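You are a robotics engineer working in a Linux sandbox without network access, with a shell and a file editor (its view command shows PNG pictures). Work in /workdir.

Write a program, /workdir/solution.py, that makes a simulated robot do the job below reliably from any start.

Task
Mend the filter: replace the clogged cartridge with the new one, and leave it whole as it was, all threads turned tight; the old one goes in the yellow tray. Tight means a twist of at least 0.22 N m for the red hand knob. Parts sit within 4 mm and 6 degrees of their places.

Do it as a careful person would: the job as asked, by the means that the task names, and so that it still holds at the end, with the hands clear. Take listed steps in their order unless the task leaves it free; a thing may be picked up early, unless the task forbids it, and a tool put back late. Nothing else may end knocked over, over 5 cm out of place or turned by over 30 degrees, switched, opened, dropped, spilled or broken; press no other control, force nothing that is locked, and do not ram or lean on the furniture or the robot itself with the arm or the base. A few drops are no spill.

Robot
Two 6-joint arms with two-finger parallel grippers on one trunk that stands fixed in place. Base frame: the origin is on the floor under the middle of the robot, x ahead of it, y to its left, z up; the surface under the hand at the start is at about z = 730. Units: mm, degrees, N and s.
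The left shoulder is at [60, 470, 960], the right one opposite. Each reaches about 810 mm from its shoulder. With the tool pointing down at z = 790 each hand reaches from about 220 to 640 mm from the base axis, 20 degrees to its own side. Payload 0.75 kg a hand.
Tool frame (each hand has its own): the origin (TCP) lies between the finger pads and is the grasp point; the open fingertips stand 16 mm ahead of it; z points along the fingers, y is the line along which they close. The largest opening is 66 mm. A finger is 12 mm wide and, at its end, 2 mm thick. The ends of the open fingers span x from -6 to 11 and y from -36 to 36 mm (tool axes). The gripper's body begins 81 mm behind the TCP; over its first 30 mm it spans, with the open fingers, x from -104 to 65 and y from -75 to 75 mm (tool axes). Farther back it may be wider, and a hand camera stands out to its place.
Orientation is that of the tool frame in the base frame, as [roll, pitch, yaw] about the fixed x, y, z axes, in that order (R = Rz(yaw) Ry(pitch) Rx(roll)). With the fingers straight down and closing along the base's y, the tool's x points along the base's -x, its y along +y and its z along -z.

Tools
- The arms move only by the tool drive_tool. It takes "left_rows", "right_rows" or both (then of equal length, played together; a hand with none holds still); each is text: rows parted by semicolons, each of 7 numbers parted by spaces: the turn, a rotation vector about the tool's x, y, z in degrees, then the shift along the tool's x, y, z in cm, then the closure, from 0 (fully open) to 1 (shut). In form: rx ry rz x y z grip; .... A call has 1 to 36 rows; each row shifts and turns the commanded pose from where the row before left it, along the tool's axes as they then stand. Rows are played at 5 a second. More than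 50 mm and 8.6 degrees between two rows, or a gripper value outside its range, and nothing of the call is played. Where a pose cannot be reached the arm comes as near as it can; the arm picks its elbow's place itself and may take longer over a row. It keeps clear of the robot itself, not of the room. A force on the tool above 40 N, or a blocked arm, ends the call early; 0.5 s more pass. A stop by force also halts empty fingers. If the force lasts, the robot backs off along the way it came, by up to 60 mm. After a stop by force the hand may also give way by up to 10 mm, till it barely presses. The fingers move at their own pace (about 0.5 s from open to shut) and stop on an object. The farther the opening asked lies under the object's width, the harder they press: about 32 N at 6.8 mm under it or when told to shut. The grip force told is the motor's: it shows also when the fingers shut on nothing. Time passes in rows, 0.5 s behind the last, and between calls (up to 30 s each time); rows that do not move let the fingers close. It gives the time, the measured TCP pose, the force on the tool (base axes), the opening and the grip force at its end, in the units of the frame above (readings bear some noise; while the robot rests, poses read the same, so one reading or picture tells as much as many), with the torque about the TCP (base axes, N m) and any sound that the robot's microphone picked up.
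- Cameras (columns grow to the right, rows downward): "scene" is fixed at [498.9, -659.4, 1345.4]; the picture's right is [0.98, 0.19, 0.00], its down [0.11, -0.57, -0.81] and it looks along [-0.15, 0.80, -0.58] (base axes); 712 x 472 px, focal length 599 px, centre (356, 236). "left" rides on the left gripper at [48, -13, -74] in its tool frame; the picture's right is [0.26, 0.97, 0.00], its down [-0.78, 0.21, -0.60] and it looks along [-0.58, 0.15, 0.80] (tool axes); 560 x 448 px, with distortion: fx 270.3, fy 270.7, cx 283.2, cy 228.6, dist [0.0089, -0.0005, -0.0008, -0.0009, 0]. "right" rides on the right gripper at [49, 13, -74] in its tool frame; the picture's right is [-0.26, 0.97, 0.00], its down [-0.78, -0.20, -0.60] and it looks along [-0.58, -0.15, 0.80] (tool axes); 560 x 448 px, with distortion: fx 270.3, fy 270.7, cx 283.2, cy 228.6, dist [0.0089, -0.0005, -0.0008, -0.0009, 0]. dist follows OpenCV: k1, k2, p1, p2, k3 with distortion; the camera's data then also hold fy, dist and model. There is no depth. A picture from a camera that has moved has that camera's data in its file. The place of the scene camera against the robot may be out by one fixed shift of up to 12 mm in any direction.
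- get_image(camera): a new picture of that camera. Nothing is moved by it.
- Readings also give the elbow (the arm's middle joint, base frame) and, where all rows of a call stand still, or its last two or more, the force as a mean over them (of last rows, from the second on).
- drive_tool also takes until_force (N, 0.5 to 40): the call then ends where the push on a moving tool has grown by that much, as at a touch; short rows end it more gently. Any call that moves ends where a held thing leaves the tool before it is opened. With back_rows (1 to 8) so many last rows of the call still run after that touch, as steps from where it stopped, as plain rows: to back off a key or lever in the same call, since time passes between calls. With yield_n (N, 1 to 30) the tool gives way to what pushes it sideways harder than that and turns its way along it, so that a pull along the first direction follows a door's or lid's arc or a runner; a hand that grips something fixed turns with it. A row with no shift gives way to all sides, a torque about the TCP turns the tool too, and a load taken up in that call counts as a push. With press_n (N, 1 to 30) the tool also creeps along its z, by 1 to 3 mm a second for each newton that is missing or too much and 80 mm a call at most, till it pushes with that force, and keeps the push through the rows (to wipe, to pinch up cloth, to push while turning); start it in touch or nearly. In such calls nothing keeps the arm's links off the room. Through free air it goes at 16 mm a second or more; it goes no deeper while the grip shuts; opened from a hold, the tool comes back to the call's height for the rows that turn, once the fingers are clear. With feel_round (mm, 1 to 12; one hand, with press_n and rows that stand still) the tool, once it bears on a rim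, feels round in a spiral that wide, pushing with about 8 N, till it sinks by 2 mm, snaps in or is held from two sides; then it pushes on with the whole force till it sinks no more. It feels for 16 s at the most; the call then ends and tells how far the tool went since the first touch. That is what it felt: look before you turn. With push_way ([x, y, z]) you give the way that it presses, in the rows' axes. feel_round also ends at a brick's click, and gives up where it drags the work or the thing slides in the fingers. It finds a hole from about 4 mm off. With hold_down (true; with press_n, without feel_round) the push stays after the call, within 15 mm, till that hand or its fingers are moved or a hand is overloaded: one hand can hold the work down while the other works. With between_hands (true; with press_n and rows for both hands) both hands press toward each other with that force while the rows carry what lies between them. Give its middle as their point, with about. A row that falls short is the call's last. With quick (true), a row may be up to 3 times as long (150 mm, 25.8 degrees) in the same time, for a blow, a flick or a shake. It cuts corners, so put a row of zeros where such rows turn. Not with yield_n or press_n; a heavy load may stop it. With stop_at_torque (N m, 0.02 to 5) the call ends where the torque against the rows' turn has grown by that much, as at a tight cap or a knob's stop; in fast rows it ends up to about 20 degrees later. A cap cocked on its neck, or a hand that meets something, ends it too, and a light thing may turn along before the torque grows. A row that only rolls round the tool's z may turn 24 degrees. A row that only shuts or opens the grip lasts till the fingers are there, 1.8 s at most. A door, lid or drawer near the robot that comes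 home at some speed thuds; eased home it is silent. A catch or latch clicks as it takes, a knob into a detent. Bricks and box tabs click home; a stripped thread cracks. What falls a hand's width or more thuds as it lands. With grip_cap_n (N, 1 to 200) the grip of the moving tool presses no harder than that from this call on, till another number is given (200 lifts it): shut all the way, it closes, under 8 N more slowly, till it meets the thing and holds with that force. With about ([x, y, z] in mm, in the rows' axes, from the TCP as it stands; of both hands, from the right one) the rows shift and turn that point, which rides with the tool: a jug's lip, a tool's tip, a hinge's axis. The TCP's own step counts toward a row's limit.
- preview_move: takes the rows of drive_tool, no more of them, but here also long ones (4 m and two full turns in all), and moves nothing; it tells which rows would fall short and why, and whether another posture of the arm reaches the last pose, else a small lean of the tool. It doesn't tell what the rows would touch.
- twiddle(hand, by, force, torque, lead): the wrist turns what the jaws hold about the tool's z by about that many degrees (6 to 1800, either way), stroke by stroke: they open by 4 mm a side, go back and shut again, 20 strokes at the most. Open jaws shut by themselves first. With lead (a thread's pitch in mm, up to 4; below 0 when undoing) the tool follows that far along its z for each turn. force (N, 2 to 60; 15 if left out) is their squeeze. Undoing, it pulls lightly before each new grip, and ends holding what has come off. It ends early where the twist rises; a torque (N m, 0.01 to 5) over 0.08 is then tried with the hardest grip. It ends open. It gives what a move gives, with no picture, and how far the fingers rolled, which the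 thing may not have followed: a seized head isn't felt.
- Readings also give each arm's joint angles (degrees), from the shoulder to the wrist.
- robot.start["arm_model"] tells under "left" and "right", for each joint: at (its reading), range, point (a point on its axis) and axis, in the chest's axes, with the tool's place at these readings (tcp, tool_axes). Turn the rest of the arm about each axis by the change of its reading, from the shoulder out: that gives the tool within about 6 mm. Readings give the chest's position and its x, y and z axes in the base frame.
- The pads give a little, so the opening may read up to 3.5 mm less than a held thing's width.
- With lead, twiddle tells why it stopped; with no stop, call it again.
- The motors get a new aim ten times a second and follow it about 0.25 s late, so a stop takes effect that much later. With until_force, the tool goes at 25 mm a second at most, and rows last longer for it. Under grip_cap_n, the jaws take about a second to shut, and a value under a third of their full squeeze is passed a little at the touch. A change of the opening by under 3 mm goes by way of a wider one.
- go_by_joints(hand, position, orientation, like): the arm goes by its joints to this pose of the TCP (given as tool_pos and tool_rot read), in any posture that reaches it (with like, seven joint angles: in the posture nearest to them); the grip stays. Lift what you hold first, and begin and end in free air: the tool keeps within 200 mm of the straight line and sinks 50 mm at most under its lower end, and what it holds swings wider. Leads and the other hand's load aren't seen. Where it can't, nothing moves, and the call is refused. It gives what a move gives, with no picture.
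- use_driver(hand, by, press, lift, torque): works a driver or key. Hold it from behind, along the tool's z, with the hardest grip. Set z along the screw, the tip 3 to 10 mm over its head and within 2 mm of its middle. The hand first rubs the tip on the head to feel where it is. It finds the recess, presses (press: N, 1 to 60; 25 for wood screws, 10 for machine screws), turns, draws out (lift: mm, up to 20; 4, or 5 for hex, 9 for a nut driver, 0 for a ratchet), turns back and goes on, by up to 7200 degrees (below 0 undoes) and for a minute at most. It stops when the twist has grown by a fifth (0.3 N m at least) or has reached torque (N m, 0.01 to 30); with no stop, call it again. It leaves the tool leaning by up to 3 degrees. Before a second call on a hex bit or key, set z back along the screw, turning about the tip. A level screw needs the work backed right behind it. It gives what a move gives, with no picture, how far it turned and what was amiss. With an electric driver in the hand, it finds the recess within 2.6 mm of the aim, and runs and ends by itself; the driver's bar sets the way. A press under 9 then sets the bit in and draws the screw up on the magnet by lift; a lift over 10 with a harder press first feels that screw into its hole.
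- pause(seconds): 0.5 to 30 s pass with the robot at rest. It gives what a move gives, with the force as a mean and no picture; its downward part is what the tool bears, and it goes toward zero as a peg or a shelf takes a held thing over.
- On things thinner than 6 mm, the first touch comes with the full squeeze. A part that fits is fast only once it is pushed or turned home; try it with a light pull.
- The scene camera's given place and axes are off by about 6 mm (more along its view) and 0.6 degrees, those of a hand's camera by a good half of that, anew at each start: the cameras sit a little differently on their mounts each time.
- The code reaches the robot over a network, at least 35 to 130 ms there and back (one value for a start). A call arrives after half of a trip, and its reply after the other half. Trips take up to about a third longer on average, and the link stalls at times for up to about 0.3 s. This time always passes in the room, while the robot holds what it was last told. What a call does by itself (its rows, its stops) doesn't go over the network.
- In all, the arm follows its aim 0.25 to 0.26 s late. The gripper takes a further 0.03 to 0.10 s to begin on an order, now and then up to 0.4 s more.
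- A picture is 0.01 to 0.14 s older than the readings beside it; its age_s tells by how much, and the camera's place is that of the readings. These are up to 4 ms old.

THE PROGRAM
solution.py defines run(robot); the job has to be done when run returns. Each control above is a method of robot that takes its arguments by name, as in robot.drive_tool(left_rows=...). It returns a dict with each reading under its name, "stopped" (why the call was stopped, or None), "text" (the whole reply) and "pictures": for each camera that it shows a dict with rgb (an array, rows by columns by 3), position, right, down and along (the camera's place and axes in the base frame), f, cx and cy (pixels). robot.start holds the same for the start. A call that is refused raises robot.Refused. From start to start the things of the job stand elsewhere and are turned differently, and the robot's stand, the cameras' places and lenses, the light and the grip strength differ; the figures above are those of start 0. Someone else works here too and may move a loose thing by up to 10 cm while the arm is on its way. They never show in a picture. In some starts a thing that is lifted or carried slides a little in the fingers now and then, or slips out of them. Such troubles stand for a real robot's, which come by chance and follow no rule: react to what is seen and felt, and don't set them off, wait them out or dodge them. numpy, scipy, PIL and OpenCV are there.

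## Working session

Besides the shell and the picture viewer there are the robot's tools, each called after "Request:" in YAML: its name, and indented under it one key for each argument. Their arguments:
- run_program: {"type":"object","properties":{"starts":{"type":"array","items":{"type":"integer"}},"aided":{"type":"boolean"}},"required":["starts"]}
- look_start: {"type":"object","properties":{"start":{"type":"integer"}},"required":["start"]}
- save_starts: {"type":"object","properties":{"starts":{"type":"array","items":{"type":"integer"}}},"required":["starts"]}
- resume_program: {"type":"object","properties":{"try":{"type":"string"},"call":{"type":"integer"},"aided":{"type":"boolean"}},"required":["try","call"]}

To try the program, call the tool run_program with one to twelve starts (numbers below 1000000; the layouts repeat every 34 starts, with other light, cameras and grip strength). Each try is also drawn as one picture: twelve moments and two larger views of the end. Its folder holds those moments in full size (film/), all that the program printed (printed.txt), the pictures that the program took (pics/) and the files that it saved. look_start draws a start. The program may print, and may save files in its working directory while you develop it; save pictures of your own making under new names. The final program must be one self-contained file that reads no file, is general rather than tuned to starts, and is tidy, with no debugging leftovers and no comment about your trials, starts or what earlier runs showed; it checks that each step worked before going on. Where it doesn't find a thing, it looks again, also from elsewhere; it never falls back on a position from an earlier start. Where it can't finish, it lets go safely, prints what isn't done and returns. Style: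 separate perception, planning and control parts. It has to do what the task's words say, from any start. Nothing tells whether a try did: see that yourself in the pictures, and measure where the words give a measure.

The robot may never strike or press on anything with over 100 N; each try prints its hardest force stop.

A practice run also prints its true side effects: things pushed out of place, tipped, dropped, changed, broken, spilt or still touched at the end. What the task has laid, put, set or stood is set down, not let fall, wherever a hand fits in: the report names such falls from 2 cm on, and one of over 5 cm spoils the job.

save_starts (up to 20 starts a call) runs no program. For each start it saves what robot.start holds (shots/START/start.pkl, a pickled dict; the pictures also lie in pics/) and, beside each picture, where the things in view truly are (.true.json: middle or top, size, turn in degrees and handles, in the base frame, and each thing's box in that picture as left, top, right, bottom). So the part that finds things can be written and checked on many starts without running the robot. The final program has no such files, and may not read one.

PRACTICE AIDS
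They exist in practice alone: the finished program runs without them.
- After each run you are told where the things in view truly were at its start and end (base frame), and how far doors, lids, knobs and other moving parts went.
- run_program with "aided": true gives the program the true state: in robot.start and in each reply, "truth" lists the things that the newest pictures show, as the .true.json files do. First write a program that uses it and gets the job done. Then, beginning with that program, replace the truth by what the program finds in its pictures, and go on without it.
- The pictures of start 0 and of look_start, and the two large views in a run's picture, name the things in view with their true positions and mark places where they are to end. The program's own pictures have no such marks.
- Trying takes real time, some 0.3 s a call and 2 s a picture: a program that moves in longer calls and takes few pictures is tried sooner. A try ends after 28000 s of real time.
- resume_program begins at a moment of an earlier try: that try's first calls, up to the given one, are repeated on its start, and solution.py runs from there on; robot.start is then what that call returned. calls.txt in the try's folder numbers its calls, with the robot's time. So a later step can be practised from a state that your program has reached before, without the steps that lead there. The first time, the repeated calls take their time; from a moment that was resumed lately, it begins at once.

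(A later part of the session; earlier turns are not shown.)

```bash
cd /workdir && cat src/e_plan.py
```

```text
# ======================================================================================
# Planning: grasps, free places and routes
# ======================================================================================

WRIST_LENGTH = 200.0                    # from the wrist's centre to the grasp point
EASY_REACH, FULL_REACH = 555.0, 602.0   # from the shoulder to the wrist's centre
EASY_ROLL, FULL_ROLL = 158.0, 171.0     # of the last joint, either way
NARROW = 11.0                           # how much wider than a part the fingers open in a narrow place
OVER_STUD = STUD_TOP + 14               # a part's foot at this height is clear of the stud

FAR = 2000.0
FIXED_BOXES = np.array([                # each by its lowest and its highest corner
    [(WALL_X, -FAR, 0), (FAR, FAR, FAR)],
    [(-FAR, -FAR, 0), (FAR, FAR, BENCH_Z - 3)],
    [(BOARD[0], -BOARD[2], 0), (BOARD[1], BOARD[2], BOARD_Z - 3)],
    [(0, 505, 0), (FAR, FAR, 1000)],    # the leaflets that stand on the benches to the left and right
    [(0, -FAR, 0), (FAR, -685, 1000)],
])

# A tool pose, the part's pose in the tool frame, and how far the fingers are open.
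Plan = namedtuple("Plan", "cost pose hold opening", defaults=(None, FULL_OPENING))


@lru_cache
def hand_points(opening):
    """Points on the outside of the hand, in the tool frame."""
    points = []
    for side in (-1, 1):
        for back in range(0, 91, 15):
            far, near = finger_corners(side, opening, back)
            points += [far, near, (far[0], near[1], far[2]), (near[0], far[1], far[2])]
    points += [(x, y, z) for x in (-27, 2, 32) for y in np.linspace(-75, 75, 7) for z in (-81, -105)]
    points += [(x, y, z) for x in np.linspace(-104, 65, 8) for y in (-28, 0, 28) for z in (-75, -130)]
    points += [(x, y, -62) for x in (35, 65) for y in (-30, 0, 30)]
    points += [50 * level(angle) - back * EZ for angle in range(0, 360, 45) for back in (150, 200, 245)]
    return np.array(points, float)


def outline_points(part):
    ring = np.array([level(angle) for angle in range(0, 360, 30)] + [np.zeros(3)])
    return np.vstack([radius * ring + z * EZ for radius, height in part.bulk for z in (0, height / 2, height)])


def clearance(scene, points, without=None):
    """The least distance from the points to the furniture and the things on it."""
    boxes = [*FIXED_BOXES, ((-FAR, -FAR, 0), (scene.stand[0], FAR, scene.stand[2]))]
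    gaps = [np.maximum(low - points, points - high).max(-1) for low, high in boxes]
    nipples = scene.pot @ Pose((0, NIPPLE_END, NIPPLE_Z), turn(90 * EX))
    drums = [(scene.pot, 82, PLATE[2]), (scene.pot, *POT_BODY), (scene.pot, 5, STUD_TOP), (nipples, 9, 2 * NIPPLE_END)]
    drums += [(part.pose, *size) for part in scene.parts if part is not without and part.pose for size in part.bulk]
    for pose, radius, height in drums:
        local = pose.inverse()(points)
        gaps.append(np.maximum(norm(local[..., :2]) - radius, abs(local[..., 2] - height / 2) - height / 2))
    outside, z = (abs(scene.tray.inverse()(points)[..., :2]) - TRAY[:2]).max(-1), points[..., 2]
    gaps += [np.maximum(abs(outside + 2) - 2, z - BOARD_Z - TRAY[2]), np.maximum(outside, z - TRAY_FLOOR + 3)]
    return float(np.min(gaps))


def opening_to_let_go(scene, arm):
    """Wide, unless the fingers would then meet something beside the held part."""
    narrow = arm.part.width + NARROW
    rooms = [clearance(scene, arm.pose(hand_points(opening)), arm.part) for opening in (narrow, FULL_OPENING)]
    return narrow if rooms[1] < min(rooms[0] - 2, 5) else FULL_OPENING


def hold_for(part, lean=None, grip=None):
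    """How an upright part sits in a tool that leans by this much toward where its camera faces."""
    lean = part.lean if lean is None else lean
    return Pose((grip or part.grip) * EZ, turn(-lean * EY) @ UPSIDE_DOWN).inverse()


def hover_height(part, upright=True):
    """How far above its grasp the fingertips are well over a part."""
    return 30 + (part.height - part.grip if upright else part.radius)


def raised(pose, height):
    """The tool pose moved up in the plane between its fingers."""
    closing = pose.R[:, 1]
    return pose.shifted(height * unit(EZ - closing[2] * closing))


def aligned(pose, hold, place, step=0):
    """The tool pose, turned least from this one, at which a part with this hold is at the place.

    The part's spin about its axis is free, or free by multiples of `step`.
    """
    R = turn_onto(pose.R @ hold.axis, place.axis) @ pose.R
    if step:
        R = turn(place.axis * wrapped(rotvec(place.R @ (R @ hold.R).T) @ place.axis, step)) @ R
    return Pose(place.p - R @ hold.p, R)


def wrist_distance(arm, pose):
    """How far the wrist's centre is from the shoulder."""
    return norm(arm.in_base(pose)(-WRIST_LENGTH * EZ) - arm.kinematics.shoulder)


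def to_shoulder(arm, point):
    """The level way from a point to the arm's shoulder."""
    return (arm.kinematics.shoulder - arm.kit(point)) * (1, 1, 0)


def slanted(scene, arm, part, place, pivot):
    """The place as the hand has to treat it.

    The knob is turned with the hand upright. On the stud that can be just out of reach, and the
    hand leans outward by a few degrees, about the point at height `pivot` on the knob's axis.
    """
    if part is not scene.knob or not scene.over_stud(place):
        return place
    highest = Pose(scene.on_stud(part.seat + part.grip + hover_height(part)).p, UPSIDE_DOWN)
    lean = np.clip(np.degrees((wrist_distance(arm, highest) - FULL_REACH + 1.5) / WRIST_LENGTH), 0, 8)
    tip = turn(lean * np.cross(EZ, unit(to_shoulder(arm, place.p))))
    return Pose(place(pivot * EZ), tip @ place.R) @ Pose(-pivot * EZ)


def grasp_place(scene, arm, part):
    return slanted(scene, arm, part, part.pose, part.grip)


def cheapest(plans):
    return min(filter(None, plans), key=lambda plan: plan.cost, default=None)


def plan_reach(scene, arm, part, place, hold, rise, step=10, narrow=False):
    """The easiest tool pose with a part, held like this, at the place and `rise` above it; or None.

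    The part may be spun about its axis by multiples of `step`. In a narrow place the fingers
    open only a little and may come close to other things.
    """
    opening, least_room = (part.width + NARROW, 0) if narrow else (FULL_OPENING, 6)
    rated, drop = [], 6 if part and arm.part is part else 0     # a deep hold brings the fingertips down first
    for spin in range(0, 360, step):
        pose = place.spun(spin) @ hold.inverse()
        reach = max(wrist_distance(arm, pose), wrist_distance(arm, raised(pose, rise)))
        if reach < FULL_REACH and pose.axis[2] < -0.2:
            room = clearance(scene, raised(pose, drop)(hand_points(opening)), part)
            if room > least_room:
                flat_view, askew = max(0, 0.6 + pose.R[2] @ arm.camera.mount.axis), abs(pose.R[2, 1])
                cost = 0.02 * reach + max(0, reach - EASY_REACH) + 3 * max(0, 25 - room) + 40 * flat_view + 100 * askew
                rated.append(Plan(cost, pose, hold, opening))
    best = None
    for plan in sorted(rated, key=lambda entry: entry.cost):
        if best and plan.cost > best.cost:
            break
        q, miss = arm.solve(plan.pose)
        inside = (abs(q - arm.kinematics.limits.T) > 7).all() and abs(q[ROLL]) < EASY_ROLL
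        if miss < 1 and inside and q[WRIST] > 15 and abs(q[FOREARM]) < 100:
            extra = 0.015 * abs(q[ROLL] - arm.joints[ROLL]) + max(0, 35 - q[WRIST])
            best = cheapest([best, plan._replace(cost=plan.cost + extra)])
    return best


def plan_grasp(scene, arm, part):
    """The grasp on an upright part with which it can be fitted, or None."""
    if not part.upright:
        return None
    rise = max(hover_height(part), (OVER_STUD - part.seat) * part.fitted)
    return plan_reach(scene, arm, part, grasp_place(scene, arm, part), hold_for(part), rise, part.step or 10)


def plan_view(scene, arm, target, unlike=None):
    """A tool pose from which the camera sees a point clear of the fingers and of the pot, or None.

    unlike: a place from which the point has been seen already.
    """
    sight, plans = arm.camera.mount(vec(0, -70, 310)), []
    for lean, spin in product((-20, 0, 20), range(0, 360, 30)):
        place, hold = Pose(target).spun(spin), Pose(sight, UPSIDE_DOWN @ turn(lean * EY))
        eye = (place @ hold.inverse())(arm.camera.mount.p)
        if unlike is None or angle_between(eye - target, unlike - target) > 25:
            plan = plan_reach(scene, arm, None, place, hold, 0, 360)
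            hidden = behind_cylinder(target[None], eye, scene.pot.p, POT_BODY[0] + 15, STUD_TOP - 20)[0]
            plans.append(plan and plan._replace(cost=plan.cost + 100 * hidden))
    return cheapest(plans)


def can_stand(hold):
    """Whether a part that is held like this can be stood on its foot."""
    return hold.axis[2] < -0.3 and hold.inverse()(hand_points(FULL_OPENING))[:, 2].min() > -2


def fits_round(part, hold):
    """Whether the hand is clear of the rest of a part that it holds like this."""
    points = hold.inverse()(hand_points(FULL_OPENING))
    points = points[points[:, 2] > 0]
    return not any(((norm(points[:, :2]) < radius) & (points[:, 2] < height)).any() for radius, height in part.bulk)


def squared(pose):
    """The pose spun about its axis until its y is level."""
    across = unit(np.cross(EZ, pose.axis) + 1e-3 * EY)
    return Pose(pose.p, np.column_stack([np.cross(across, pose.axis), across, pose.axis]))


def possible_holds(part):
    """The ways to hold a loose part, each with a cost; the most useful for standing it up come first."""
    tilt, holds = angle_between(part.pose.axis, EZ), []
    grips = [part.grip]
    if not part.upright:
        grips.append(part.height - part.grip if part.reversible else (part.head.low + part.head.high) / 2)
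    for lean, grip, back in product((part.lean, *range(-170, 181, 10)), grips, (0, 6, 11)):
        hold = hold_for(part, lean, grip).shifted(back * EZ)
        if abs(abs(lean) - tilt) < 65 and fits_round(part, hold):
            cost = abs(lean - part.lean) if part.upright else abs(abs(lean) - tilt / 2)
            holds.append((cost + 5 * back + 100 * (not can_stand(hold)) + 0.3 * (part.grip - grip), hold))
    return sorted(holds, key=lambda entry: entry[0])


def plan_any_grasp(scene, arm, part):
    """A grasp with which a loose part can be stood upright elsewhere, or at least laid better; or None."""
    place, best = part.pose if part.upright else squared(part.pose), None
    for narrow, (cost, hold) in product((False, True), possible_holds(part)):
        if best is None or cost + 300 * narrow < best.cost - 10:
            plan = plan_reach(scene, arm, part, place, hold, hover_height(part, part.upright), part.step or 10, narrow)
            best = cheapest([best, plan and plan._replace(cost=plan.cost + cost + 300 * narrow)])
    return best


def resting_poses(part, spot, tilt):
    """The ways in which a part can rest with this tilt and its middle over a spot."""
    for heading in range(0, 360, 30) if tilt % 180 else [0]:
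        R = turn(heading * EZ) @ turn(tilt * EY)
        yield Pose(spot + dict(part.rests)[tilt] * EZ - R[:, 2] * (1, 1, 0) * part.height / 2, R)


def free_spot(scene, part, users, spared=(), tilt=0):
    """The best free place for a part to rest with this tilt, or None.

    users: the arms that have to reach it, each with the holds of which one will do.
    spared: other parts, each with a place kept for it.
    """
    radius, step = (np.hypot(part.radius, part.height / 2), 20) if tilt else (part.radius, 10)
    spots = np.pad(grid((180, step), (400, step)), ((0, 0), (0, 1)))
    on_bench = (abs(spots[:, :2]) < (-BENCH_EDGE_X - radius - 10, BENCH_END - radius)).all(1)
    on_mat = on_board(spots, 4 + (radius if tilt else min(radius, 30)))
    spots = spots[on_mat | (on_bench & ~on_board(spots, -radius - 8))]
    spots[:, 2] = np.where(on_board(spots), BOARD_Z, BENCH_Z)
    room = [norm(np.maximum(abs(pose.inverse()(spots)[:, :2]) - half, 0))
            for pose, half in ((scene.pot, (PLATE[0], NIPPLE_END)), (scene.tray, TRAY[:2]))]
    for other in scene.parts:
        if other is not part and other.pose is not None and not other.fitted:
            size = other.radius if other.upright else other.height / 1.7
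            room.append(norm(spots[:, :2] - other.middle[:2]) - size - 10)
    room += [norm(spots - place.p) - other.radius - 10 for other, place in spared if place]
    room = np.min(room, axis=0) - radius
    distance = np.array([norm(to_shoulder(arm, spots)) for arm, _ in users])
    cost = 2 * np.maximum(0, 30 - room) + 0.05 * norm(spots - scene.pot.p) + 60 * ~on_board(spots)
    cost += np.maximum(0, spots[:, 0] - BOARD[1])
    cost += 0.5 * np.maximum(0, distance.max(0) - 540) + np.maximum(0, 330 - distance.min(0))
    best, rise, spin = None, hover_height(part, not tilt), 180 if tilt % 180 else 20
    for k in [k for k in np.argsort(cost) if room[k] > 6 and distance[:, k].max() < 680]:
        if best and cost[k] > best.cost - (40 if tilt else 11):
            break
        for place in resting_poses(part, spots[k], tilt):
            plans = (cheapest(plan_reach(scene, arm, part, place, hold, rise, spin) for hold in holds)
                     for arm, holds in users)
            plans = list(takewhile(bool, plans))
            if len(plans) == len(users):
                best = cheapest([best, Plan(cost[k] + max(plan.cost for plan in plans), place)])
    return best and best.pose


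def better_rest(scene, arm, taker):
    """A free place where the held part rests nearer to upright, or can be grasped better next time; or None."""
    part = arm.part
    if can_stand(arm.hold):
        for user, leans in ((taker, [part.lean]), (arm, [part.lean]), (taker, [-40, 40])):
            place = free_spot(scene, part, [(arm, [arm.hold]), (user, [hold_for(part, lean) for lean in leans])])
            if place:
                return place
    own = arm.hold.spun(bearing(arm.hold.R[1]) - 90)
    for tilt, _ in part.rests[1:]:
        if abs(angle_between(own.axis, -EZ) - tilt) < 65:
            holds = [hold_for(part, lean * max(tilt - 45, 25)).shifted(6 * EZ) for lean in (-1, 1)]
            place = free_spot(scene, part, [(arm, [own]), (arm, holds)], tilt=tilt)
            if place:
                return place
    return None


def within_reach(arm, pose):
    """The pose, drawn in toward the shoulder as far as needed."""
    inward = unit(to_shoulder(arm, pose.p))
    for _ in range(3):
        pose = pose.shifted(inward * max(0, wrist_distance(arm, pose) - FULL_REACH + 1))
    return pose


def route(scene, arm, goal):
    """Joint angles that lead to the goal, over everything in the way; a held part is kept low as far as it can be."""
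    points = hand_points(round(arm.width))
    if arm.part:
        points = np.vstack([points, arm.hold(outline_points(arm.part))])
    start, end = arm.pose, arm.solve(goal)[0]
    needed = min(20, *(clearance(scene, pose(points), arm.part) - 3 for pose in (start, goal)))

    def corner(share, z, back=0):
        q = arm.joints + share * (end - arm.joints)
        pose = arm.pose_at(q)
        return arm.solve(within_reach(arm, pose.shifted((-back, 0, z - pose.p[2]))), q)[0]

    def room(path):
        return clearance(scene, np.array([arm.pose_at(q)(points) for q in path]), arm.part)

    def free_until(shares, z):
        return [shares[0], *takewhile(lambda share: room([corner(share, z)]) >= needed + 5, shares[1:])][-1]

    first, last, shares = start.p[2], goal.p[2], np.linspace(0, 1, 21)
    spans = [(0, 1)]
    if arm.part:
        spans.insert(0, (free_until(shares, first) if first < last + 25 else 0,
                         free_until(shares[::-1], last) if last < first + 25 else 1))
    ways = ([corner(rise, first), corner(rise, z, back), corner(sink, z, back), corner(sink, last)]
            for (rise, sink), back, z in product(spans, (0, 70), np.arange(max(first, last), 1130, 20)) if rise < sink)
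    best = None
    for corners in chain([[]] if arm.part is None or abs(last - first) < 25 else [], ways, [[]]):
        path = joint_path(arm, [arm.joints, *corners, end])
        if room(path) >= needed:
            return path
        if best is None or room(path) > best[0]:
            best = room(path), path
    if best[0] < min(needed, 5) - 3:
        raise Trouble("there is no free way for the arm")
    return best[1]


def eased(count):
    """The shares of a way that is gone in about `count` rows, slowly at both ends."""
    pace = np.ones(count) if count < 2 else np.r_[0.4, np.ones(count - 1), 0.45, 0.2]
    return np.cumsum(pace) / pace.sum()


def joint_path(arm, corners, speed=36):
    """Joint angles that lead through the corners, leaving out those that lie close to the next or the first."""
    def apart(a, b):
        return abs(a - b).max() > 0.7

    inner = [a for a, b in zip(corners[1:], corners[2:]) if apart(a, b) and apart(a, corners[0])]
    path = []
    for a, b in zip([corners[0], *inner], [*inner, corners[-1]]):
        J = arm.kinematics.velocities((a + b) / 2)[1]
        count = int(max(norm(J[3:] @ (b - a)) / speed, norm(J[:3] @ (b - a)) / 7.5)) + 1
        path += [a + share * (b - a) for share in eased(count)]
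    return path


def straight_path(arm, goal, speed):
    """Joint angles along the straight line to a pose, `speed` mm a row."""
    start, path, q = arm.pose, [], arm.joints
    twist = start.twist_to(goal)
    for share in eased(int(max(norm(twist[3:]) / speed, norm(twist[:3]) / 6)) + 1):
        q = arm.solve(start.nudged(twist * share), q)[0]
        path.append(q)
    return path


def with_roll(arm, pose, roll):
    """The tool pose spun so that the last joint stands at this angle."""
    return pose.spun(arm.solve(pose)[0][ROLL] - roll)
```

```bash
cd /workdir && cat src/d_scene.py
```

```text
# ======================================================================================
# Perception: where the things are
# ======================================================================================

STUD_TOP, NIPPLE_Z = 142.0, 33.0        # above the pot's foot
POT_BODY = (50.0, 63.0)                 # radius, height
NIPPLE_END = 69.0                       # from the pot's axis, along y
TRAY = (85.0, 60.0, 30.0)               # half widths, height
TRAY_Y, TRAY_FLOOR = 245.0, 746.0


class Trouble(Exception):
    """A step did not work."""


class Part:
    """A round part. Its frame has the origin in the middle of its foot and z along its axis.

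    bulk: cylinders on its foot that hold it, each as radius and height, the widest first.
    seat: the foot's height above the pot's foot when it is fitted. bore: the height at which
    it meets the stud's tip. grip: the height of the grasp point. lean: how the fingers lean on
    it. rests: the ways in which it can lie, each as its tilt and the height of its origin.
    """

    def __init__(self, name, drums, bulk, seat=0, bore=0, grip=0, lean=0, rests=(), reversible=False):
        self.name, self.drums, self.rests, self.reversible = name, drums, rests, reversible
        self.seat, self.bore, self.grip, self.lean = seat, bore, grip, lean
        self.bulk, self.radius, self.height = bulk, bulk[0][0], bulk[-1][1]
        self.head = drums[-1]
        self.width = 2 * self.head.radius - self.head.dent - 1
        self.spins = range(-36, 36, 12) if self.head.dent else [0]
        self.pose = None
        self.fitted = self.fallen = False       # on the stud; not set down since it last slipped

    def edges(self, eye):
        return stack_points(self.drums, eye, drum_edges)

    def faces(self, eye):
        return stack_points(self.drums, eye, drum_faces)

    def hull(self):
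        return np.vstack([ring for drum in self.drums for ring in drum_rings(drum, 20)])

    @property
    def upright(self):
        return angle_between(self.pose.axis, EZ) < 15

    @property
    def middle(self):
        return self.middle_at(self.pose)

    def middle_at(self, pose):
        return pose(self.height / 2 * EZ)

    @property
    def step(self):
        """The turn from one even grasp on its lobes to the next, or 0 where any grasp will do."""
        return 36 if self.head.dent and self.upright else 0

    def rest_height(self, tilt):
        """The height of its origin when it touches the floor with this tilt."""
        cos, sin, _ = level(tilt)
        return max(radius * sin - min(0, height * cos) for radius, height in self.bulk)

    def end_for_end(self, pose):
        return pose @ Pose(self.height * EZ, UPSIDE_DOWN)


def make_cartridge(name, colour):
    drums = [Drum(27, 0, 6.4, "cap"), Drum(25, 6.4, 78.6, colour), Drum(27, 78.6, 85, "cap")]
    return Part(name, drums, [(27, 85)], seat=20, grip=71, lean=-12, rests=[(0, 0), (90, 26.5)], reversible=True)


def make_hood():
    drums, bulk = [Drum(20, 57.7, 77, "neck")], [(49, 40), (40, 52), (30, 57), (20, 77)]
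    return Part("hood", drums, bulk, seat=54, bore=57, grip=76, lean=-12, rests=[(0, 0), (90, 48)])


def make_knob():
    drums = [Drum(8.6, 0.4, 9, "brass"), Drum(20.1, 10, 21, "knob", 3.25, (3, 3))]
    return Part("knob", drums, [(20, 24)], seat=131, grip=20, rests=[(0, 0), (45, 5.7), (90, 16.5), (180, 24)])


def stud_edges(eye):
    """The outline of the stud's tip against the hood's neck, in the hood's frame."""
    edges = drum_edges(Drum(4, 78, 87, "steel", 0, (1, 1)), eye)
    return Edges(edges.points, edges.tangents, edges.inward, "steel", "neck")[edges.points[:, 2] > 78.5]


def likeness(tones, colour, tolerance=0.2):
    return np.exp(-0.5 * (norm(tones - TONES[colour]) / tolerance) ** 2)


def on_board(points, margin=0.0):
    x, y = points[..., 0], points[..., 1]
    return (x > BOARD[0] + margin) & (x < BOARD[1] - margin) & (abs(y) < BOARD[2] - margin)


def in_tray(points, tray, margin=0.0):
    return (abs(tray.inverse()(points)[..., :2]) < np.array(TRAY[:2]) - margin).all(-1)


def locate_kit(pictures):
    """The kit's origin in the base frame, roughly: where the colours of mat, bench and tray fit best."""
    names = ("board", "wood", "tray", "wall")
    points = np.column_stack([grid((200, 25), (400, 25)), np.full(17 * 33, BOARD_Z)])
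    points = points[(norm(points[:, :2]) > 100) & (points[:, 0] > -180)]
    expected = np.where(in_tray(points, Pose(TRAY_Y * EY)), 2, np.where(on_board(points), 0, 1))
    points = np.vstack([points, [(WALL_X, y, BENCH_Z + 40) for y in range(-400, 401, 25)]])
    expected = np.r_[expected, np.full(33, 3)]
    origins = np.column_stack([grid((200, 10), (350, 10)) + (450, 0), np.zeros(41 * 71)])
    total = np.zeros(len(origins))
    for picture in pictures:
        alike = np.array([likeness(picture.tones, name) for name in names])
        kinds = np.where(alike.max(0) > 0.3, alike.argmax(0), -1)
        at = picture.project(origins[:, None] + points)
        shown = picture.shows(at)
        index = np.where(shown[..., None], at, 0).astype(int)
        kind = kinds[index[..., 1], index[..., 0]]
        total += (np.where(kind == expected, np.where(expected == 1, 0.5, 1), -1) * (kind >= 0) * shown).sum(1)
    return origins[total.argmax()]


class Scene:
    """What is known of the things on the bench, in the kit frame."""

    def __init__(self):
        self.pot = Pose(BOARD_Z * EZ)
        self.tray = Pose(vec(0, TRAY_Y, BOARD_Z))
        self.stud_play = np.zeros(3)        # from the fitted hood's axis to the stud's
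        self.stand = None                   # the upper front edge of the robot's own base plate
        self.old, self.new = make_cartridge("old cartridge", "dirt"), make_cartridge("new cartridge", "paper")
        self.hood, self.knob = make_hood(), make_knob()
        self.parts = [self.old, self.new, self.hood, self.knob]
        for part in (self.old, self.hood, self.knob):
            part.pose, part.fitted = self.on_stud(part.seat), True

    def on_stud(self, height):
        return Pose(self.pot.p + height * EZ)

    def over_stud(self, pose):
        return norm((pose.p - self.pot.p)[:2]) < 20

    def rise(self, part, pose=None):
        """How far a part on the stud is above its seat."""
        return (pose or part.pose).p[2] - self.pot.p[2] - part.seat

    def move_pot(self, pose):
        for part in self.parts:
            if part.fitted:
                part.pose = part.pose.shifted(pose.p - self.pot.p)
        self.pot = pose

    def floor(self, points):
        """The height of what a thing stands on there."""
        return np.where(in_tray(points, self.tray), TRAY_FLOOR, np.where(on_board(points), BOARD_Z, BENCH_Z))

    def unhidden(self, picture, pose, edges):
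        """The points of a part at this pose that the pot does not hide."""
        return edges[~behind_cylinder(pose(edges.points), picture.camera.p, self.pot.p, *POT_BODY)]

    def model(self, picture, part, pose):
        return lambda eye: self.unhidden(picture, pose, part.edges(eye))

    def at_rest(self, part, pose):
        """The pose close to this one in which the part stands upright or lies on the floor, or None."""
        tilt = angle_between(pose.axis, EZ)
        if tilt < 15:
            return Pose(pose.p, turn_onto(pose.axis, EZ) @ pose.R)
        floors = self.floor(pose(np.outer((0, part.height), EZ)))
        for rest, height in part.rests:
            if abs(tilt - rest) < 22 and abs(pose.p[2] - floors[0] - height) < 15:
                axis = turn(bearing(pose.axis) * EZ) @ turn(rest * EY) @ EZ + np.diff(floors) / part.height * EZ
                return Pose((*pose.p[:2], floors[0] + height), turn_onto(pose.axis, axis) @ pose.R)
        return None

    def track(self, picture, part, pose):
        """Looks for a part close to this pose, at rest if it may be; gives its pose and the Match."""
        model, best = self.model(picture, part, pose), None
        priors = [(self.at_rest(part, pose), spread(0.2, 0.2, 10, 6, 6, 3 if part.fitted else 1)),
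                  (pose, spread(6, 6, 10, 6, 6, 4))]
        for prior, covariance in [entry for entry in priors if entry[0]]:
            guesses = [prior.spun(spin).shifted((*step, 0)) for spin in part.spins for step in grid((6, 2), (6, 2))]
            estimate, match = fit_pose(picture, model, picture.camera.inverse().__matmul__, covariance, guesses, 8, 3)
            if best is None or match.share > best[1].share + 0.15:
                best = estimate.pose, match
            if match.share > 0.72:
                break
        return best

    def quality(self, picture, part, pose, match):
        """How well both the outline and the colours of a part at this pose agree with the picture, from 0 to 1."""
        return min(match.share, 1) * self.face_share(picture, part, pose)

    def face_share(self, picture, part, pose):
        """The share of a part's faces that show in their own colours if it is at this pose."""
        faces = self.unhidden(picture, pose, part.faces(pose.inverse()(picture.camera.p)))
        at = picture.project(pose(faces.points))
        shown = picture.shows(at)
        return np.mean(alike(sample(picture.tones, at[None, shown])[0], faces.inner[shown])) if shown.sum() > 5 else 0

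    def patches(self, picture, part):
        """The middle pixels of the largest patches in the colour of a part's head that no other part explains."""
        mask = (alike(picture.tones, TONES[part.head.colour]) & (picture.covered == 0)).astype(np.uint8)
        for other in self.parts:
            if other is not part and other.pose is not None and other.head.colour == part.head.colour:
                cv2.fillConvexPoly(mask, picture.hull((picture.camera.inverse() @ other.pose)(other.hull())), 0)
        mask = cv2.morphologyEx(mask, cv2.MORPH_OPEN, np.ones((3, 3), np.uint8))
        _, _, stats, centres = cv2.connectedComponentsWithStats(mask)
        spots = picture.on_level(centres, BOARD_Z + part.height)
        likely = (stats[:, 4] > 50) & (spots[:, 0] > BENCH_EDGE_X - 40) & (norm(spots - picture.camera.p) < 700)
        return [centres[k] for k in np.argsort(-stats[:, 4]) if k and likely[k]][:6]

    def poses_at(self, picture, part, pixel, tilt, heights):
        """The two likeliest poses with this tilt for a part whose head shows at a pixel.

        heights: of the part's origin over the floor; all but the first two count only on the pot.
        """
        head, to_camera, rated = (part.head.low + part.head.high) / 2 * EZ, picture.camera.inverse(), []
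        for heading in np.linspace(0, 360, int(23.5 * level(tilt)[1]) + 1, endpoint=False):
            R = turn(heading * EZ) @ turn(tilt * EY)
            for k, rise in enumerate(np.add(heights, (R @ head)[2])):
                spot = picture.on_level([pixel], self.floor(picture.on_level([pixel], BOARD_Z + rise)[0]) + rise)[0]
                if BENCH_EDGE_X < spot[0] < WALL_X and (k < 2 or norm((spot - self.pot.p)[:2]) < 70):
                    poses = [Pose(spot - R @ head + (*step, 0), R) for step in grid((12, 4), (12, 4))]
                    rates = rate_guesses(picture, part.edges, [to_camera @ pose for pose in poses], 3)
                    if rates.max() > 10:
                        pose = poses[rates.argmax()]
                        rated.append((rates.max() * self.face_share(picture, part, pose), pose))
        return [pose for rate, pose in sorted(rated, key=lambda entry: -entry[0])[:2] if rate > 7]

    def sightings(self, picture, part):
        """The five likeliest poses of a part that may lie or lean anywhere in the picture, the best first."""
        rests = [(tilt, [height]) for tilt, height in part.rests]
        for tilt in range(0, 181, 18):
            rests.append((tilt, part.rest_height(tilt) + np.arange(0, STUD_TOP if tilt <= 90 else 20, 13)))
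        others, found = [other.middle for other in self.parts if other is not part and other.pose], []
        for pixel, rest in product(self.patches(picture, part), rests):
            for guess in self.poses_at(picture, part, pixel, *rest):
                pose, match = self.track(picture, part, guess)
                quality = self.quality(picture, part, pose, match)
                if match.count >= 28 and quality > 0.5 and all(norm(part.middle_at(pose) - p) > 25 for p in others):
                    found.append((match.count * quality, pose))
        return [pose for _, pose in sorted(found, key=lambda entry: -entry[0])[:5]]

    def confirm(self, first, second, part, guesses):
        """Fits a part to two pictures, whose cameras may disagree a little; tells whether it fits both."""
        best, disagreement = (0, None), Estimate(Pose(), spread(0.01, 0.01, 0.01, 1.5, 1.5, 1.5))
        for guess in guesses:
            views = [(first, self.model(first, part, guess), lambda pose, shift: first.camera.inverse() @ shift @ pose),
                     (second, self.model(second, part, guess), lambda pose, _: second.camera.inverse() @ pose)]
            (fit, _), matches = fit_poses([Estimate(guess, spread(10, 10, 10, 8, 8, 8)), disagreement], views, 18)
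            counts = [match.count for match in matches]
            qualities = [self.quality(view[0], part, fit.pose, match) for view, match in zip(views, matches)]
            if np.dot(counts, qualities) > max(best[0], 45) and min(qualities) > 0.45 and min(counts) >= 18:
                best = np.dot(counts, qualities), fit.pose
        return self.note(part, best[1])

    def note(self, part, pose):
        """Takes a pose, if there is one, as the part's; tells whether there was one.

        Of two like ends the foot is taken to be the lower one, or the one nearer to where the part fell from.
        """
        if pose is None:
            return False
        if part.reversible:
            lay = part.pose and abs(part.pose.axis[2]) < 0.5
            top = part.pose.axis if lay else part.middle_at(pose) - (part.pose or self.pot).p
            if (pose.axis[2] if abs(pose.axis[2]) > 0.3 else top[:2] @ pose.axis[:2]) < 0:
                pose = part.end_for_end(pose)
        hull = pose(part.hull())
        part.pose = pose.shifted((min(0, WALL_X - hull[:, 0].max()), 0, max(0, BENCH_Z - hull[:, 2].min())))
        part.fitted = self.over_stud(pose) and part.upright
        return True

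    def follow(self, picture, part, guesses=()):
        """Looks for a part at the guesses and where it was; notes its pose and tells whether it was found."""
        for guess in filter(None, [*guesses, part.pose]):
            pose, match = self.track(picture, part, guess)
            if match.count >= 22 and match.share > 0.6:
                return self.note(part, self.right_way_up(picture, part, pose))
        return False

    def right_way_up(self, picture, part, pose):
        """The knob has much the same outline either way up; gives the pose whose colours agree with the picture."""
        if part is not self.knob or self.over_stud(pose):
            return pose
        over = pose @ Pose((part.head.low + part.head.high) * EZ, turn(180 * EX))
        return over if self.face_share(picture, part, over) > self.face_share(picture, part, pose) + 0.25 else pose

    def find(self, picture, part):
        """Like follow, but a part that was over the stud is also looked for on it."""
        if self.follow(picture, part):
            return True
        if part.pose is None or not self.over_stud(part.pose):
            return False
        self.find_pot(picture)
        return self.follow(picture, part, [self.on_stud(part.seat + rise) for rise in (0, 7, 14)])

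    def find_stud(self, picture):
        """Where the stud's foot seems to be from this camera: by the fitted hood if it shows, else by the pot."""
        if self.hood.fitted:
            neck, match = self.track(picture, self.hood, self.hood.pose)
            if match.count >= 22 and match.share > 0.7:
                place = picture.camera.inverse().__matmul__
                stud, match = fit_pose(picture, stud_edges, place, spread(0.01, 0.01, 0.01, 1, 1, 0.1), [neck], 3)
                if match.count >= 25 and norm(stud.pose.p - neck.p) < 1.5:
                    self.stud_play = stud.pose.p - neck.p
                return Pose((*(neck.p + self.stud_play)[:2], BOARD_Z))
        return self.on_stud(0)

    def find_pot(self, picture):
        """Looks for the pot's plate near its last place, then farther off; tells whether it was found."""
        place = picture.camera.inverse().__matmul__
        for reach, step, yaws in ((12, 2, (6, 3)), (108, 6, (30, 6))):
            guesses = [self.pot.spun(yaw).shifted((x, y, 0)) for x, y, yaw in grid((reach, step), (reach, step), yaws)]
            pot, match = fit_pose(picture, pot_edges, place, spread(0.01, 0.01, 5, 6, 6, 0.01), guesses, 8)
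            if match.count >= 25 and match.share > 0.6:
                self.move_pot(pot.pose)
                return True
        return False

    def find_tray(self, picture):
        """Lays the tray's outline over the yellow in the picture; tells whether enough of it shows."""
        cell = 6
        spots = np.column_stack([grid((240, cell), (300, cell)) + (0, 200), np.full(81 * 101, BOARD_Z + TRAY[2] / 2)])
        seen = picture.camera.inverse()(spots).reshape(81, 101, 3)
        at = picture.pixels(seen)
        yellow = likeness(sample(picture.tones, at), "tray", 0.3) > 0.4
        votes = (np.where(yellow, 1, -1) * picture.shows(at) * (seen[..., 2] > 15)).astype(np.float32).ravel()
        present = votes[in_tray(spots, self.tray)].sum()
        best = present + 0.15 * abs(present), self.tray
        window = np.column_stack([grid((108, cell), (108, cell)), np.zeros(37 * 37)])
        for yaw in range(-90, 90, 6):
            outline = in_tray(window, Pose().spun(yaw)).reshape(37, 37).astype(np.float32)
            score = cv2.filter2D(votes.reshape(81, 101), -1, outline, borderType=cv2.BORDER_CONSTANT).ravel()
            if score.max() > best[0]:
                best = score.max(), Pose((*spots[score.argmax(), :2], BOARD_Z)).spun(yaw)
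        shows = best[0] * cell ** 2 > 0.4 * 4 * TRAY[0] * TRAY[1]
        if shows:
            self.tray = best[1]
        return shows


class HandCamera:
    """A hand's camera: measures how it sits on the hand, where the hand is and how a part sits in the fingers."""

    def __init__(self, mount):
        self.told_mount = self.mount = mount
        self.finger_count = 0
        self.gain = np.ones(3)

    def prepare(self, data, opening):
        """The picture with its colours evened out and the fingers left out."""
        picture = Picture(data, self.gain)
        if opening > FULL_OPENING - 0.5 and self.finger_count < 100:
            guesses = [self.told_mount.shifted(step) for step in grid((8, 2), (6, 2), (8, 2))]
            covariance = spread(0.25, 0.25, 0.25, 5, 5, 5)
            estimate, match = fit_pose(picture, finger_edges, Pose.inverse, covariance, guesses, 18, 5)
            if match.count > max(self.finger_count, 60):
                self.mount, self.finger_count = estimate.pose, match.count
        for side in (-1, 1):
            tip, middle, root = (finger_corners(side, opening, back) for back in (0, 62, 78))
            picture.cover(self.mount.inverse()([*tip, *middle, root[0]]))
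        return picture

    def measure_hold(self, picture, part, hold):
        """The held part's pose in the tool frame, or None; leaves the part out of the picture."""
        pivot = Pose(hold.inverse().p * EZ)
        to_camera, grasp = self.mount.inverse(), hold @ pivot
        covariance = spread(1, 3, 10, 3, 1.5, 3)

        def place(pose):
            return to_camera @ pose @ pivot.inverse()

        for slides in (np.zeros((1, 3)), grid((20, 5), (8, 2), (12, 3)), grid((20, 5), (8, 2), (9, 3)) + (0, 0, 21)):
            spins = part.spins if slides.any() else [0]
            guesses = [grasp.spun(spin).nudged(vec(0, tilt, 0, x, 0, z)) for spin in spins for tilt, x, z in slides]
            estimate, match = fit_pose(picture, part.edges, place, covariance, guesses, 12, 5)
            if match.count >= 20 and match.share > 0.6:
                picture.cover(place(estimate.pose)(part.hull()))
                return estimate.pose @ pivot.inverse()
        picture.cover(place(grasp)(part.hull()))
        return None

    def locate(self, picture, tool, pot):
        """Refines the estimates of the tool and the pot; gives them and the Matches of board and pot."""
        def to_camera(pose, *_):
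            return (pose @ self.mount).inverse()

        def all_edges(eye):
            return board_edges(eye) + pot_edges(pot.pose.inverse()(eye)).placed(pot.pose)

        doubt = np.sqrt(np.diag(tool.covariance)[:3].max() + np.diag(tool.covariance)[3:].max() / 25)
        if doubt > 0.8:
            axes, span = (tool.pose @ self.mount).R, min(3 * doubt, 12)
            turns = grid((span, 1), (span, 1), (min(span, 6), 2)) @ axes.T
            guesses = [tool.pose.nudged(np.r_[step, 0, 0, 0]) for step in turns]
            rates = rate_guesses(picture, all_edges, [to_camera(guess) for guess in guesses])
            tool = Estimate(guesses[rates.argmax()], tool.covariance)
        views = [(picture, board_edges, to_camera), (picture, pot_edges, lambda hand, pose: to_camera(hand) @ pose)]
        return fit_poses([tool, pot], views, 18 if doubt > 3 else 12 if doubt > 0.8 else 8)

    def balance(self, picture):
        """Sets the colour gain by the green mat."""
        at = picture.project(np.column_stack([grid((90, 15), (300, 20)), np.full(13 * 31, BOARD_Z)]))
        at = at[picture.shows(at)][None]
        if at.size:
            colours = sample(picture.rgb, at)[0][likeness(sample(picture.tones, at)[0], "board") > 0.4]
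            if len(colours) > 40:
                self.gain = self.gain * (np.array(COLOURS["board"]) / np.median(colours, axis=0)) ** 0.7
```

```bash
cd /workdir && cat src/a_head.py src/c_models.py; cat dev/mk.sh dev/final.sh dev/e4.py; ls; ls runs 2>/dev/null | tail -5
```

```text
"""Replace the clogged cartridge of the dust filter and close the filter again.

All places are given in the kit frame: its origin lies on the floor under the filter's
stud, x points across the board to the wall, y along the board to the tray, z up.
Units are mm, degrees, N and N m.
"""
from collections import namedtuple
from functools import lru_cache, partial
from itertools import chain, product, takewhile

import cv2
import numpy as np
from scipy.linalg import block_diag
from scipy.ndimage import gaussian_filter1d
from scipy.spatial.transform import Rotation

# ======================================================================================
# Geometry
# ======================================================================================

EX, EY, EZ = np.eye(3)
UPSIDE_DOWN = np.diag([-1.0, 1.0, -1.0])
SWIVEL, SHOULDER, ELBOW, FOREARM, WRIST, ROLL = range(6)


def vec(*values):
    return np.array(values, float)


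def norm(v):
    return np.linalg.norm(v, axis=-1)


def unit(v):
    v = np.asarray(v, float)
    return v / (norm(v)[..., None] + 1e-12)


def turn(rotvec):
    return Rotation.from_rotvec(np.asarray(rotvec, float), degrees=True).as_matrix()


def rotvec(matrix):
    return Rotation.from_matrix(matrix).as_rotvec(degrees=True)


def turn_onto(a, b):
    """The smallest rotation that takes direction a to direction b."""
    axis = np.cross(a, b)
    return turn(unit(axis) * np.degrees(np.arctan2(norm(axis), np.dot(a, b))))


def level(angle):
    """The level unit vector at this angle from x."""
    return vec(np.cos(np.radians(angle)), np.sin(np.radians(angle)), 0)


def bearing(v):
    return float(np.degrees(np.arctan2(v[1], v[0])))


def wrapped(angle, period=360):
    return (angle + period / 2) % period - period / 2


def angle_between(a, b):
    return float(np.degrees(np.arctan2(norm(np.cross(a, b)), np.dot(a, b))))


class Pose:
    """A rigid transform; `a @ b` chains two of them, `a(points)` maps points."""

    def __init__(self, p=(0, 0, 0), R=None):
        self.p = np.array(p, float)
        self.R = np.eye(3) if R is None else np.array(R, float)

    def __matmul__(self, other):
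        return Pose(self.p + self.R @ other.p, self.R @ other.R)

    def __call__(self, points):
        return np.asarray(points, float) @ self.R.T + self.p

    @property
    def axis(self):
        return self.R[:, 2]

    def inverse(self):
        return Pose(-self.R.T @ self.p, self.R.T)

    def shifted(self, step):
        return Pose(self.p + step, self.R)

    def nudged(self, twist):
        """Turned about its own origin by twist[:3] and shifted by twist[3:]."""
        return Pose(self.p + twist[3:6], turn(twist[:3]) @ self.R)

    def spun(self, angle):
        """Turned about its own z."""
        return Pose(self.p, self.R @ turn(angle * EZ))

    def twist_to(self, other):
        return np.r_[rotvec(other.R @ self.R.T), other.p - self.p]


class Kinematics:
    """One arm's six joints, from the robot's own arm model, in the base frame.

    On either arm the last joint's angle is counted so that it grows as a screw is undone.
    """

    def __init__(self, start, side):
        model = start["arm_model"][side]
        chest = Pose(start["chest position"], np.array(start["chest axes"]).T)
        tool_axes = Rotation.from_matrix(np.array(model["tool_axes"]).T).as_matrix()
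        self.tool = chest @ Pose(model["tcp"], tool_axes)
        self.joints = [i for i, (lo, hi) in enumerate(model["range"]) if hi > lo]
        axes = unit(np.array(model["axis"])[self.joints] @ chest.R.T)
        self.signs = np.r_[np.ones(ROLL), -np.sign(axes[ROLL] @ self.tool.axis)]
        self.axes = axes * self.signs[:, None]
        self.rest = self.angles(model["at"])
        self.limits = np.sort(np.array(model["range"], float)[self.joints] * self.signs[:, None])
        self.points = chest(model["point"])[self.joints]
        self.shoulder = self.points[SHOULDER]

    def angles(self, readings):
        return np.array(readings, float)[self.joints] * self.signs

    def chain(self, q):
        """The tool's pose, and each joint's axis and a point on it."""
        R, t, axes, points = np.eye(3), np.zeros(3), [], []
        for Q, axis, point in zip(turn(self.axes * (q - self.rest)[:, None]), self.axes, self.points):
            axes.append(R @ axis)
            points.append(R @ point + t)
            R, t = R @ Q, t + R @ (point - Q @ point)
        return Pose(t, R) @ self.tool, np.array(axes), np.array(points)

    def forward(self, q):
        return self.chain(q)[0]

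    def velocities(self, q, point=(0, 0, 0)):
        """The tool's turn and the shift of a point in its frame for one degree of each joint."""
        pose, axes, points = self.chain(q)
        return pose, np.vstack([axes.T, np.radians(np.cross(axes, pose(point) - points)).T])

    def inverse(self, goal, q):
        """The joint angles near q that come closest to the goal, and by how much they miss it."""
        weight, q = vec(4, 4, 4, 1, 1, 1), q.copy()
        pose, J = self.velocities(q)
        q[ROLL] += rotvec(goal.R @ (turn_onto(pose.axis, goal.axis) @ pose.R).T) @ J[:3, ROLL]
        for _ in range(40):
            pose, J = self.velocities(q)
            error, J = pose.twist_to(goal) * weight, J * weight[:, None]
            step = np.linalg.solve(J.T @ J + np.eye(6) * (0.01 + 0.01 * norm(error)), J.T @ error)
            q, before = q + step * min(1, 15 / (abs(step).max() + 1e-9)), q
            q[:ROLL] = np.clip(q[:ROLL], *self.limits[:ROLL].T)
            if abs(q - before).max() < 2e-3:
                break
        if q[WRIST] < 0:
            q[FOREARM:] = wrapped(q[FOREARM] + 180), -q[WRIST], q[ROLL] + 180
        q[ROLL] = wrapped(q[ROLL])
        return q, float(norm(error))


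# ======================================================================================
# Perception: what the things look like
# ======================================================================================

BENCH_Z, BOARD_Z = 730.0, 742.0
BENCH_EDGE_X, BENCH_BACK_X, BENCH_END, WALL_X = -209.0, 225.3, 445.0, 229.0
BOARD = (-124.0, 104.0, 314.0)          # the green mat: near x, far x, half length
LABEL = (-121.5, -107.0, 75.0)          # the white label, likewise
PLATE = (55.0, 60.0, 10.0)              # the pot's foot plate: half widths, height
FULL_OPENING = 66.0

# dent: the depth between five lobes. bevel: by how much a smaller top face is narrower and higher.
Drum = namedtuple("Drum", "radius low high colour dent bevel", defaults=(0.0, None))


def drum_rings(drum, count=60):
    """Points round each of a drum's rims, the lowest rim first."""
    angle = np.linspace(0, 2 * np.pi, count, endpoint=False)
    radius = drum.radius - drum.dent * (1 - np.cos(5 * angle)) / 2
    ring = radius[:, None] * np.column_stack([np.cos(angle), np.sin(angle), 0 * angle])
    rings = [ring + drum.low * EZ, ring + drum.high * EZ]
    if drum.bevel:
        rings.append(ring * (1 - drum.bevel[0] / drum.radius) + (drum.high + drum.bevel[1]) * EZ)
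    return rings


def drum_edges(drum, eye):
    """A drum's outline as seen from the eye."""
    rings = drum_rings(drum)
    tangents = unit(np.roll(rings[0], -1, 0) - np.roll(rings[0], 1, 0))
    outward = np.cross(tangents, EZ)
    slopes = [outward, *(unit(upper - lower) for lower, upper in zip(rings, rings[1:])), -outward]
    edges = Edges()
    for ring, below, above in zip(rings, slopes, slopes[1:]):
        below_shows, above_shows = ((np.cross(tangents, slope) * (eye - ring)).sum(1) > 0 for slope in (below, above))
        rim = Edges(ring, tangents, np.where(above_shows[:, None], above, -below), drum.colour, None)
        edges += rim[below_shows != above_shows]
    if drum.colour not in PLEATED and not drum.dent and norm(eye[:2]) > drum.radius:
        low, high = (drum.low + 1) * EZ, (drum.high - 1) * EZ
        for side in (-1, 1):
            out = level(bearing(eye) + side * np.degrees(np.arccos(drum.radius / norm(eye[:2]))))
            count = 6 if drum.high - drum.low > 8 else 3
            edges += line_edge(drum.radius * out + low, drum.radius * out + high, -out, drum.colour, None, count)
    return edges


def drum_faces(drum, eye):
    """Points inside a drum's outline as seen from the eye, with their colour as the inner side's."""
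    radius = drum.radius - drum.dent
    ring = np.array([level(angle) for angle in range(0, 360, 20)])
    disc = radius * ring * np.resize((0.75, 0.35) if drum.dent else 0.7, (len(ring), 1))
    faces = [(disc + drum.low * EZ, -EZ), (disc + drum.high * EZ, EZ)]
    faces += [(radius * ring + z * EZ, ring) for z in np.arange(drum.low + 5, drum.high - 4, 8)]
    points = [points[(unit(eye - points) * normal).sum(1) > 0.35] for points, normal in faces]
    return Edges(np.vstack(points), inner=drum.colour)


def stack_points(drums, eye, features):
    """The edges or faces of a stack of drums, without what the drums hide, or all but hide, of each other."""
    shown = Edges()
    for drum in drums:
        own = features(drum, eye)
        for other in drums:
            if other is not drum:
                radius = other.radius + 0.03 * np.maximum(0, abs(own.points[:, 2] - other.low) - 20)
                own = own[~behind_cylinder(own.points, eye, other.low * EZ, radius, other.high - other.low)]
        shown += own
    return shown


def board_edges(eye):
    """The edges of the fixed things: the mat, its label and the foot of the wall."""
    near, far, end = BOARD
    z = BOARD_Z
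    edges = line_edge((far, -end, z), (far, end, z), -EX, "board", "wood", 90)
    edges += line_edge((BENCH_BACK_X, -450, BENCH_Z), (BENCH_BACK_X, 450, BENCH_Z), -EX, "wood", "wall", 70)
    edges += line_edge((BENCH_EDGE_X, -400, BENCH_Z), (BENCH_EDGE_X, 400, BENCH_Z), EX, "wood", None, 60)
    for x, inward in zip(LABEL[:2], (EX, -EX)):
        edges += line_edge((x, -LABEL[2], z), (x, LABEL[2], z), inward, "label", "board", 25)
    for side in (-1, 1):
        edges += line_edge((near, side * 85, z), (near, side * end, z), EX, "board", "wood", 35)
        edges += line_edge((near, side * end, z), (far, side * end, z), -side * EY, "board", "wood", 40)
        y = side * LABEL[2]
        edges += line_edge((LABEL[0] + 2, y, z), (LABEL[1] - 2, y, z), -side * EY, "label", "board", 6)
    return edges[~behind_cylinder(edges.points, eye, vec(0, 0, 750), 51, 108)]


def pot_edges(eye):
    """The edges of the pot's foot plate, in the pot's frame."""
    edges = Edges()
    for side in (-1, 1):
        for out, across, reach, half in ((side * EX, EY, *PLATE[:2]), (side * EY, EX, *PLATE[1::-1])):
            middle = out * reach + EZ * (2 if eye @ out > reach else PLATE[2])
            edges += line_edge(middle - (half - 4) * across, middle + (half - 4) * across, -out, "pot", "board", 26)
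    return edges[~behind_cylinder(edges.points, eye, 8 * EZ, 51, 108)]


def finger_corners(side, opening, back):
    """Where a finger's two long outline edges are, this far back from its tip, in the tool frame."""
    y, z = opening / 2, 14.95 - back
    return (vec(-0.74 - 0.350 * back, side * (y - 0.08 + 0.095 * back), z),
            vec(8.83 + 0.211 * back, side * (y + 2.47 + 0.402 * back), z))


def finger_edges(eye):
    """The outline of the open fingers in the hand's camera."""
    edges = Edges()
    for side in (-1, 1):
        far, near = zip(*(finger_corners(side, FULL_OPENING, back) for back in (3, 30, 50)))
        edges += line_edge((0.3, side * 33, 14.95), (7.8, side * 33, 14.95), -EZ, "black", None, 10)
        edges += line_edge(far[0], far[2], EX, "black", None, 22)
        edges += line_edge(near[0], near[1], -EX, "black", None, 20)
    return edges


#!/bin/bash
cd /workdir; if [ $1 = e4.py ]; then cat src/*.py dev/rec.py dev/e4.py; else cat src/*.py dev/rec.py dev/e4.py dev/$1; fi > solution.py; python3 -m py_compile solution.py
#!/bin/bash
cd /workdir; cat src/*.py | grep -v 'picture.board, picture.plate = board, plate' > solution.py; python3 -m py_compile solution.py && awk 'length>120' solution.py | wc -l
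_attempt=attempt
def attempt(robot,name,*actions):
    try:
        for action in actions: action()
    except (Trouble,robot.Refused) as e:
        REC.say(f'!!! {name}: {e}'); print(REC.n,f'{name}: {e}'); checkpoint(JOB,'trouble'); return False
    checkpoint(JOB,name); return True
def go(job,first=0,last=99):
    global JOB
    JOB=job; robot=REC; steps=job.steps()
    try:
        for index,(name,step) in list(enumerate(steps))[first:last]:
            if not (attempt(robot,name,step) or any(attempt(robot,name,job.recover,step) for _ in range(RETRIES))):
                job.give_up(); print("Not done:", name); return
        print('DONE')
    except Exception: REC.say(traceback.format_exc()); print(traceback.format_exc()[-600:])
    finally: REC.save()
def run(robot):
    go(begin(robot))
__pycache__
dev
pics
runs
shots
solution.py
src
start0
029_start248
029_start251
029_start259
029_start265
029_start270
```

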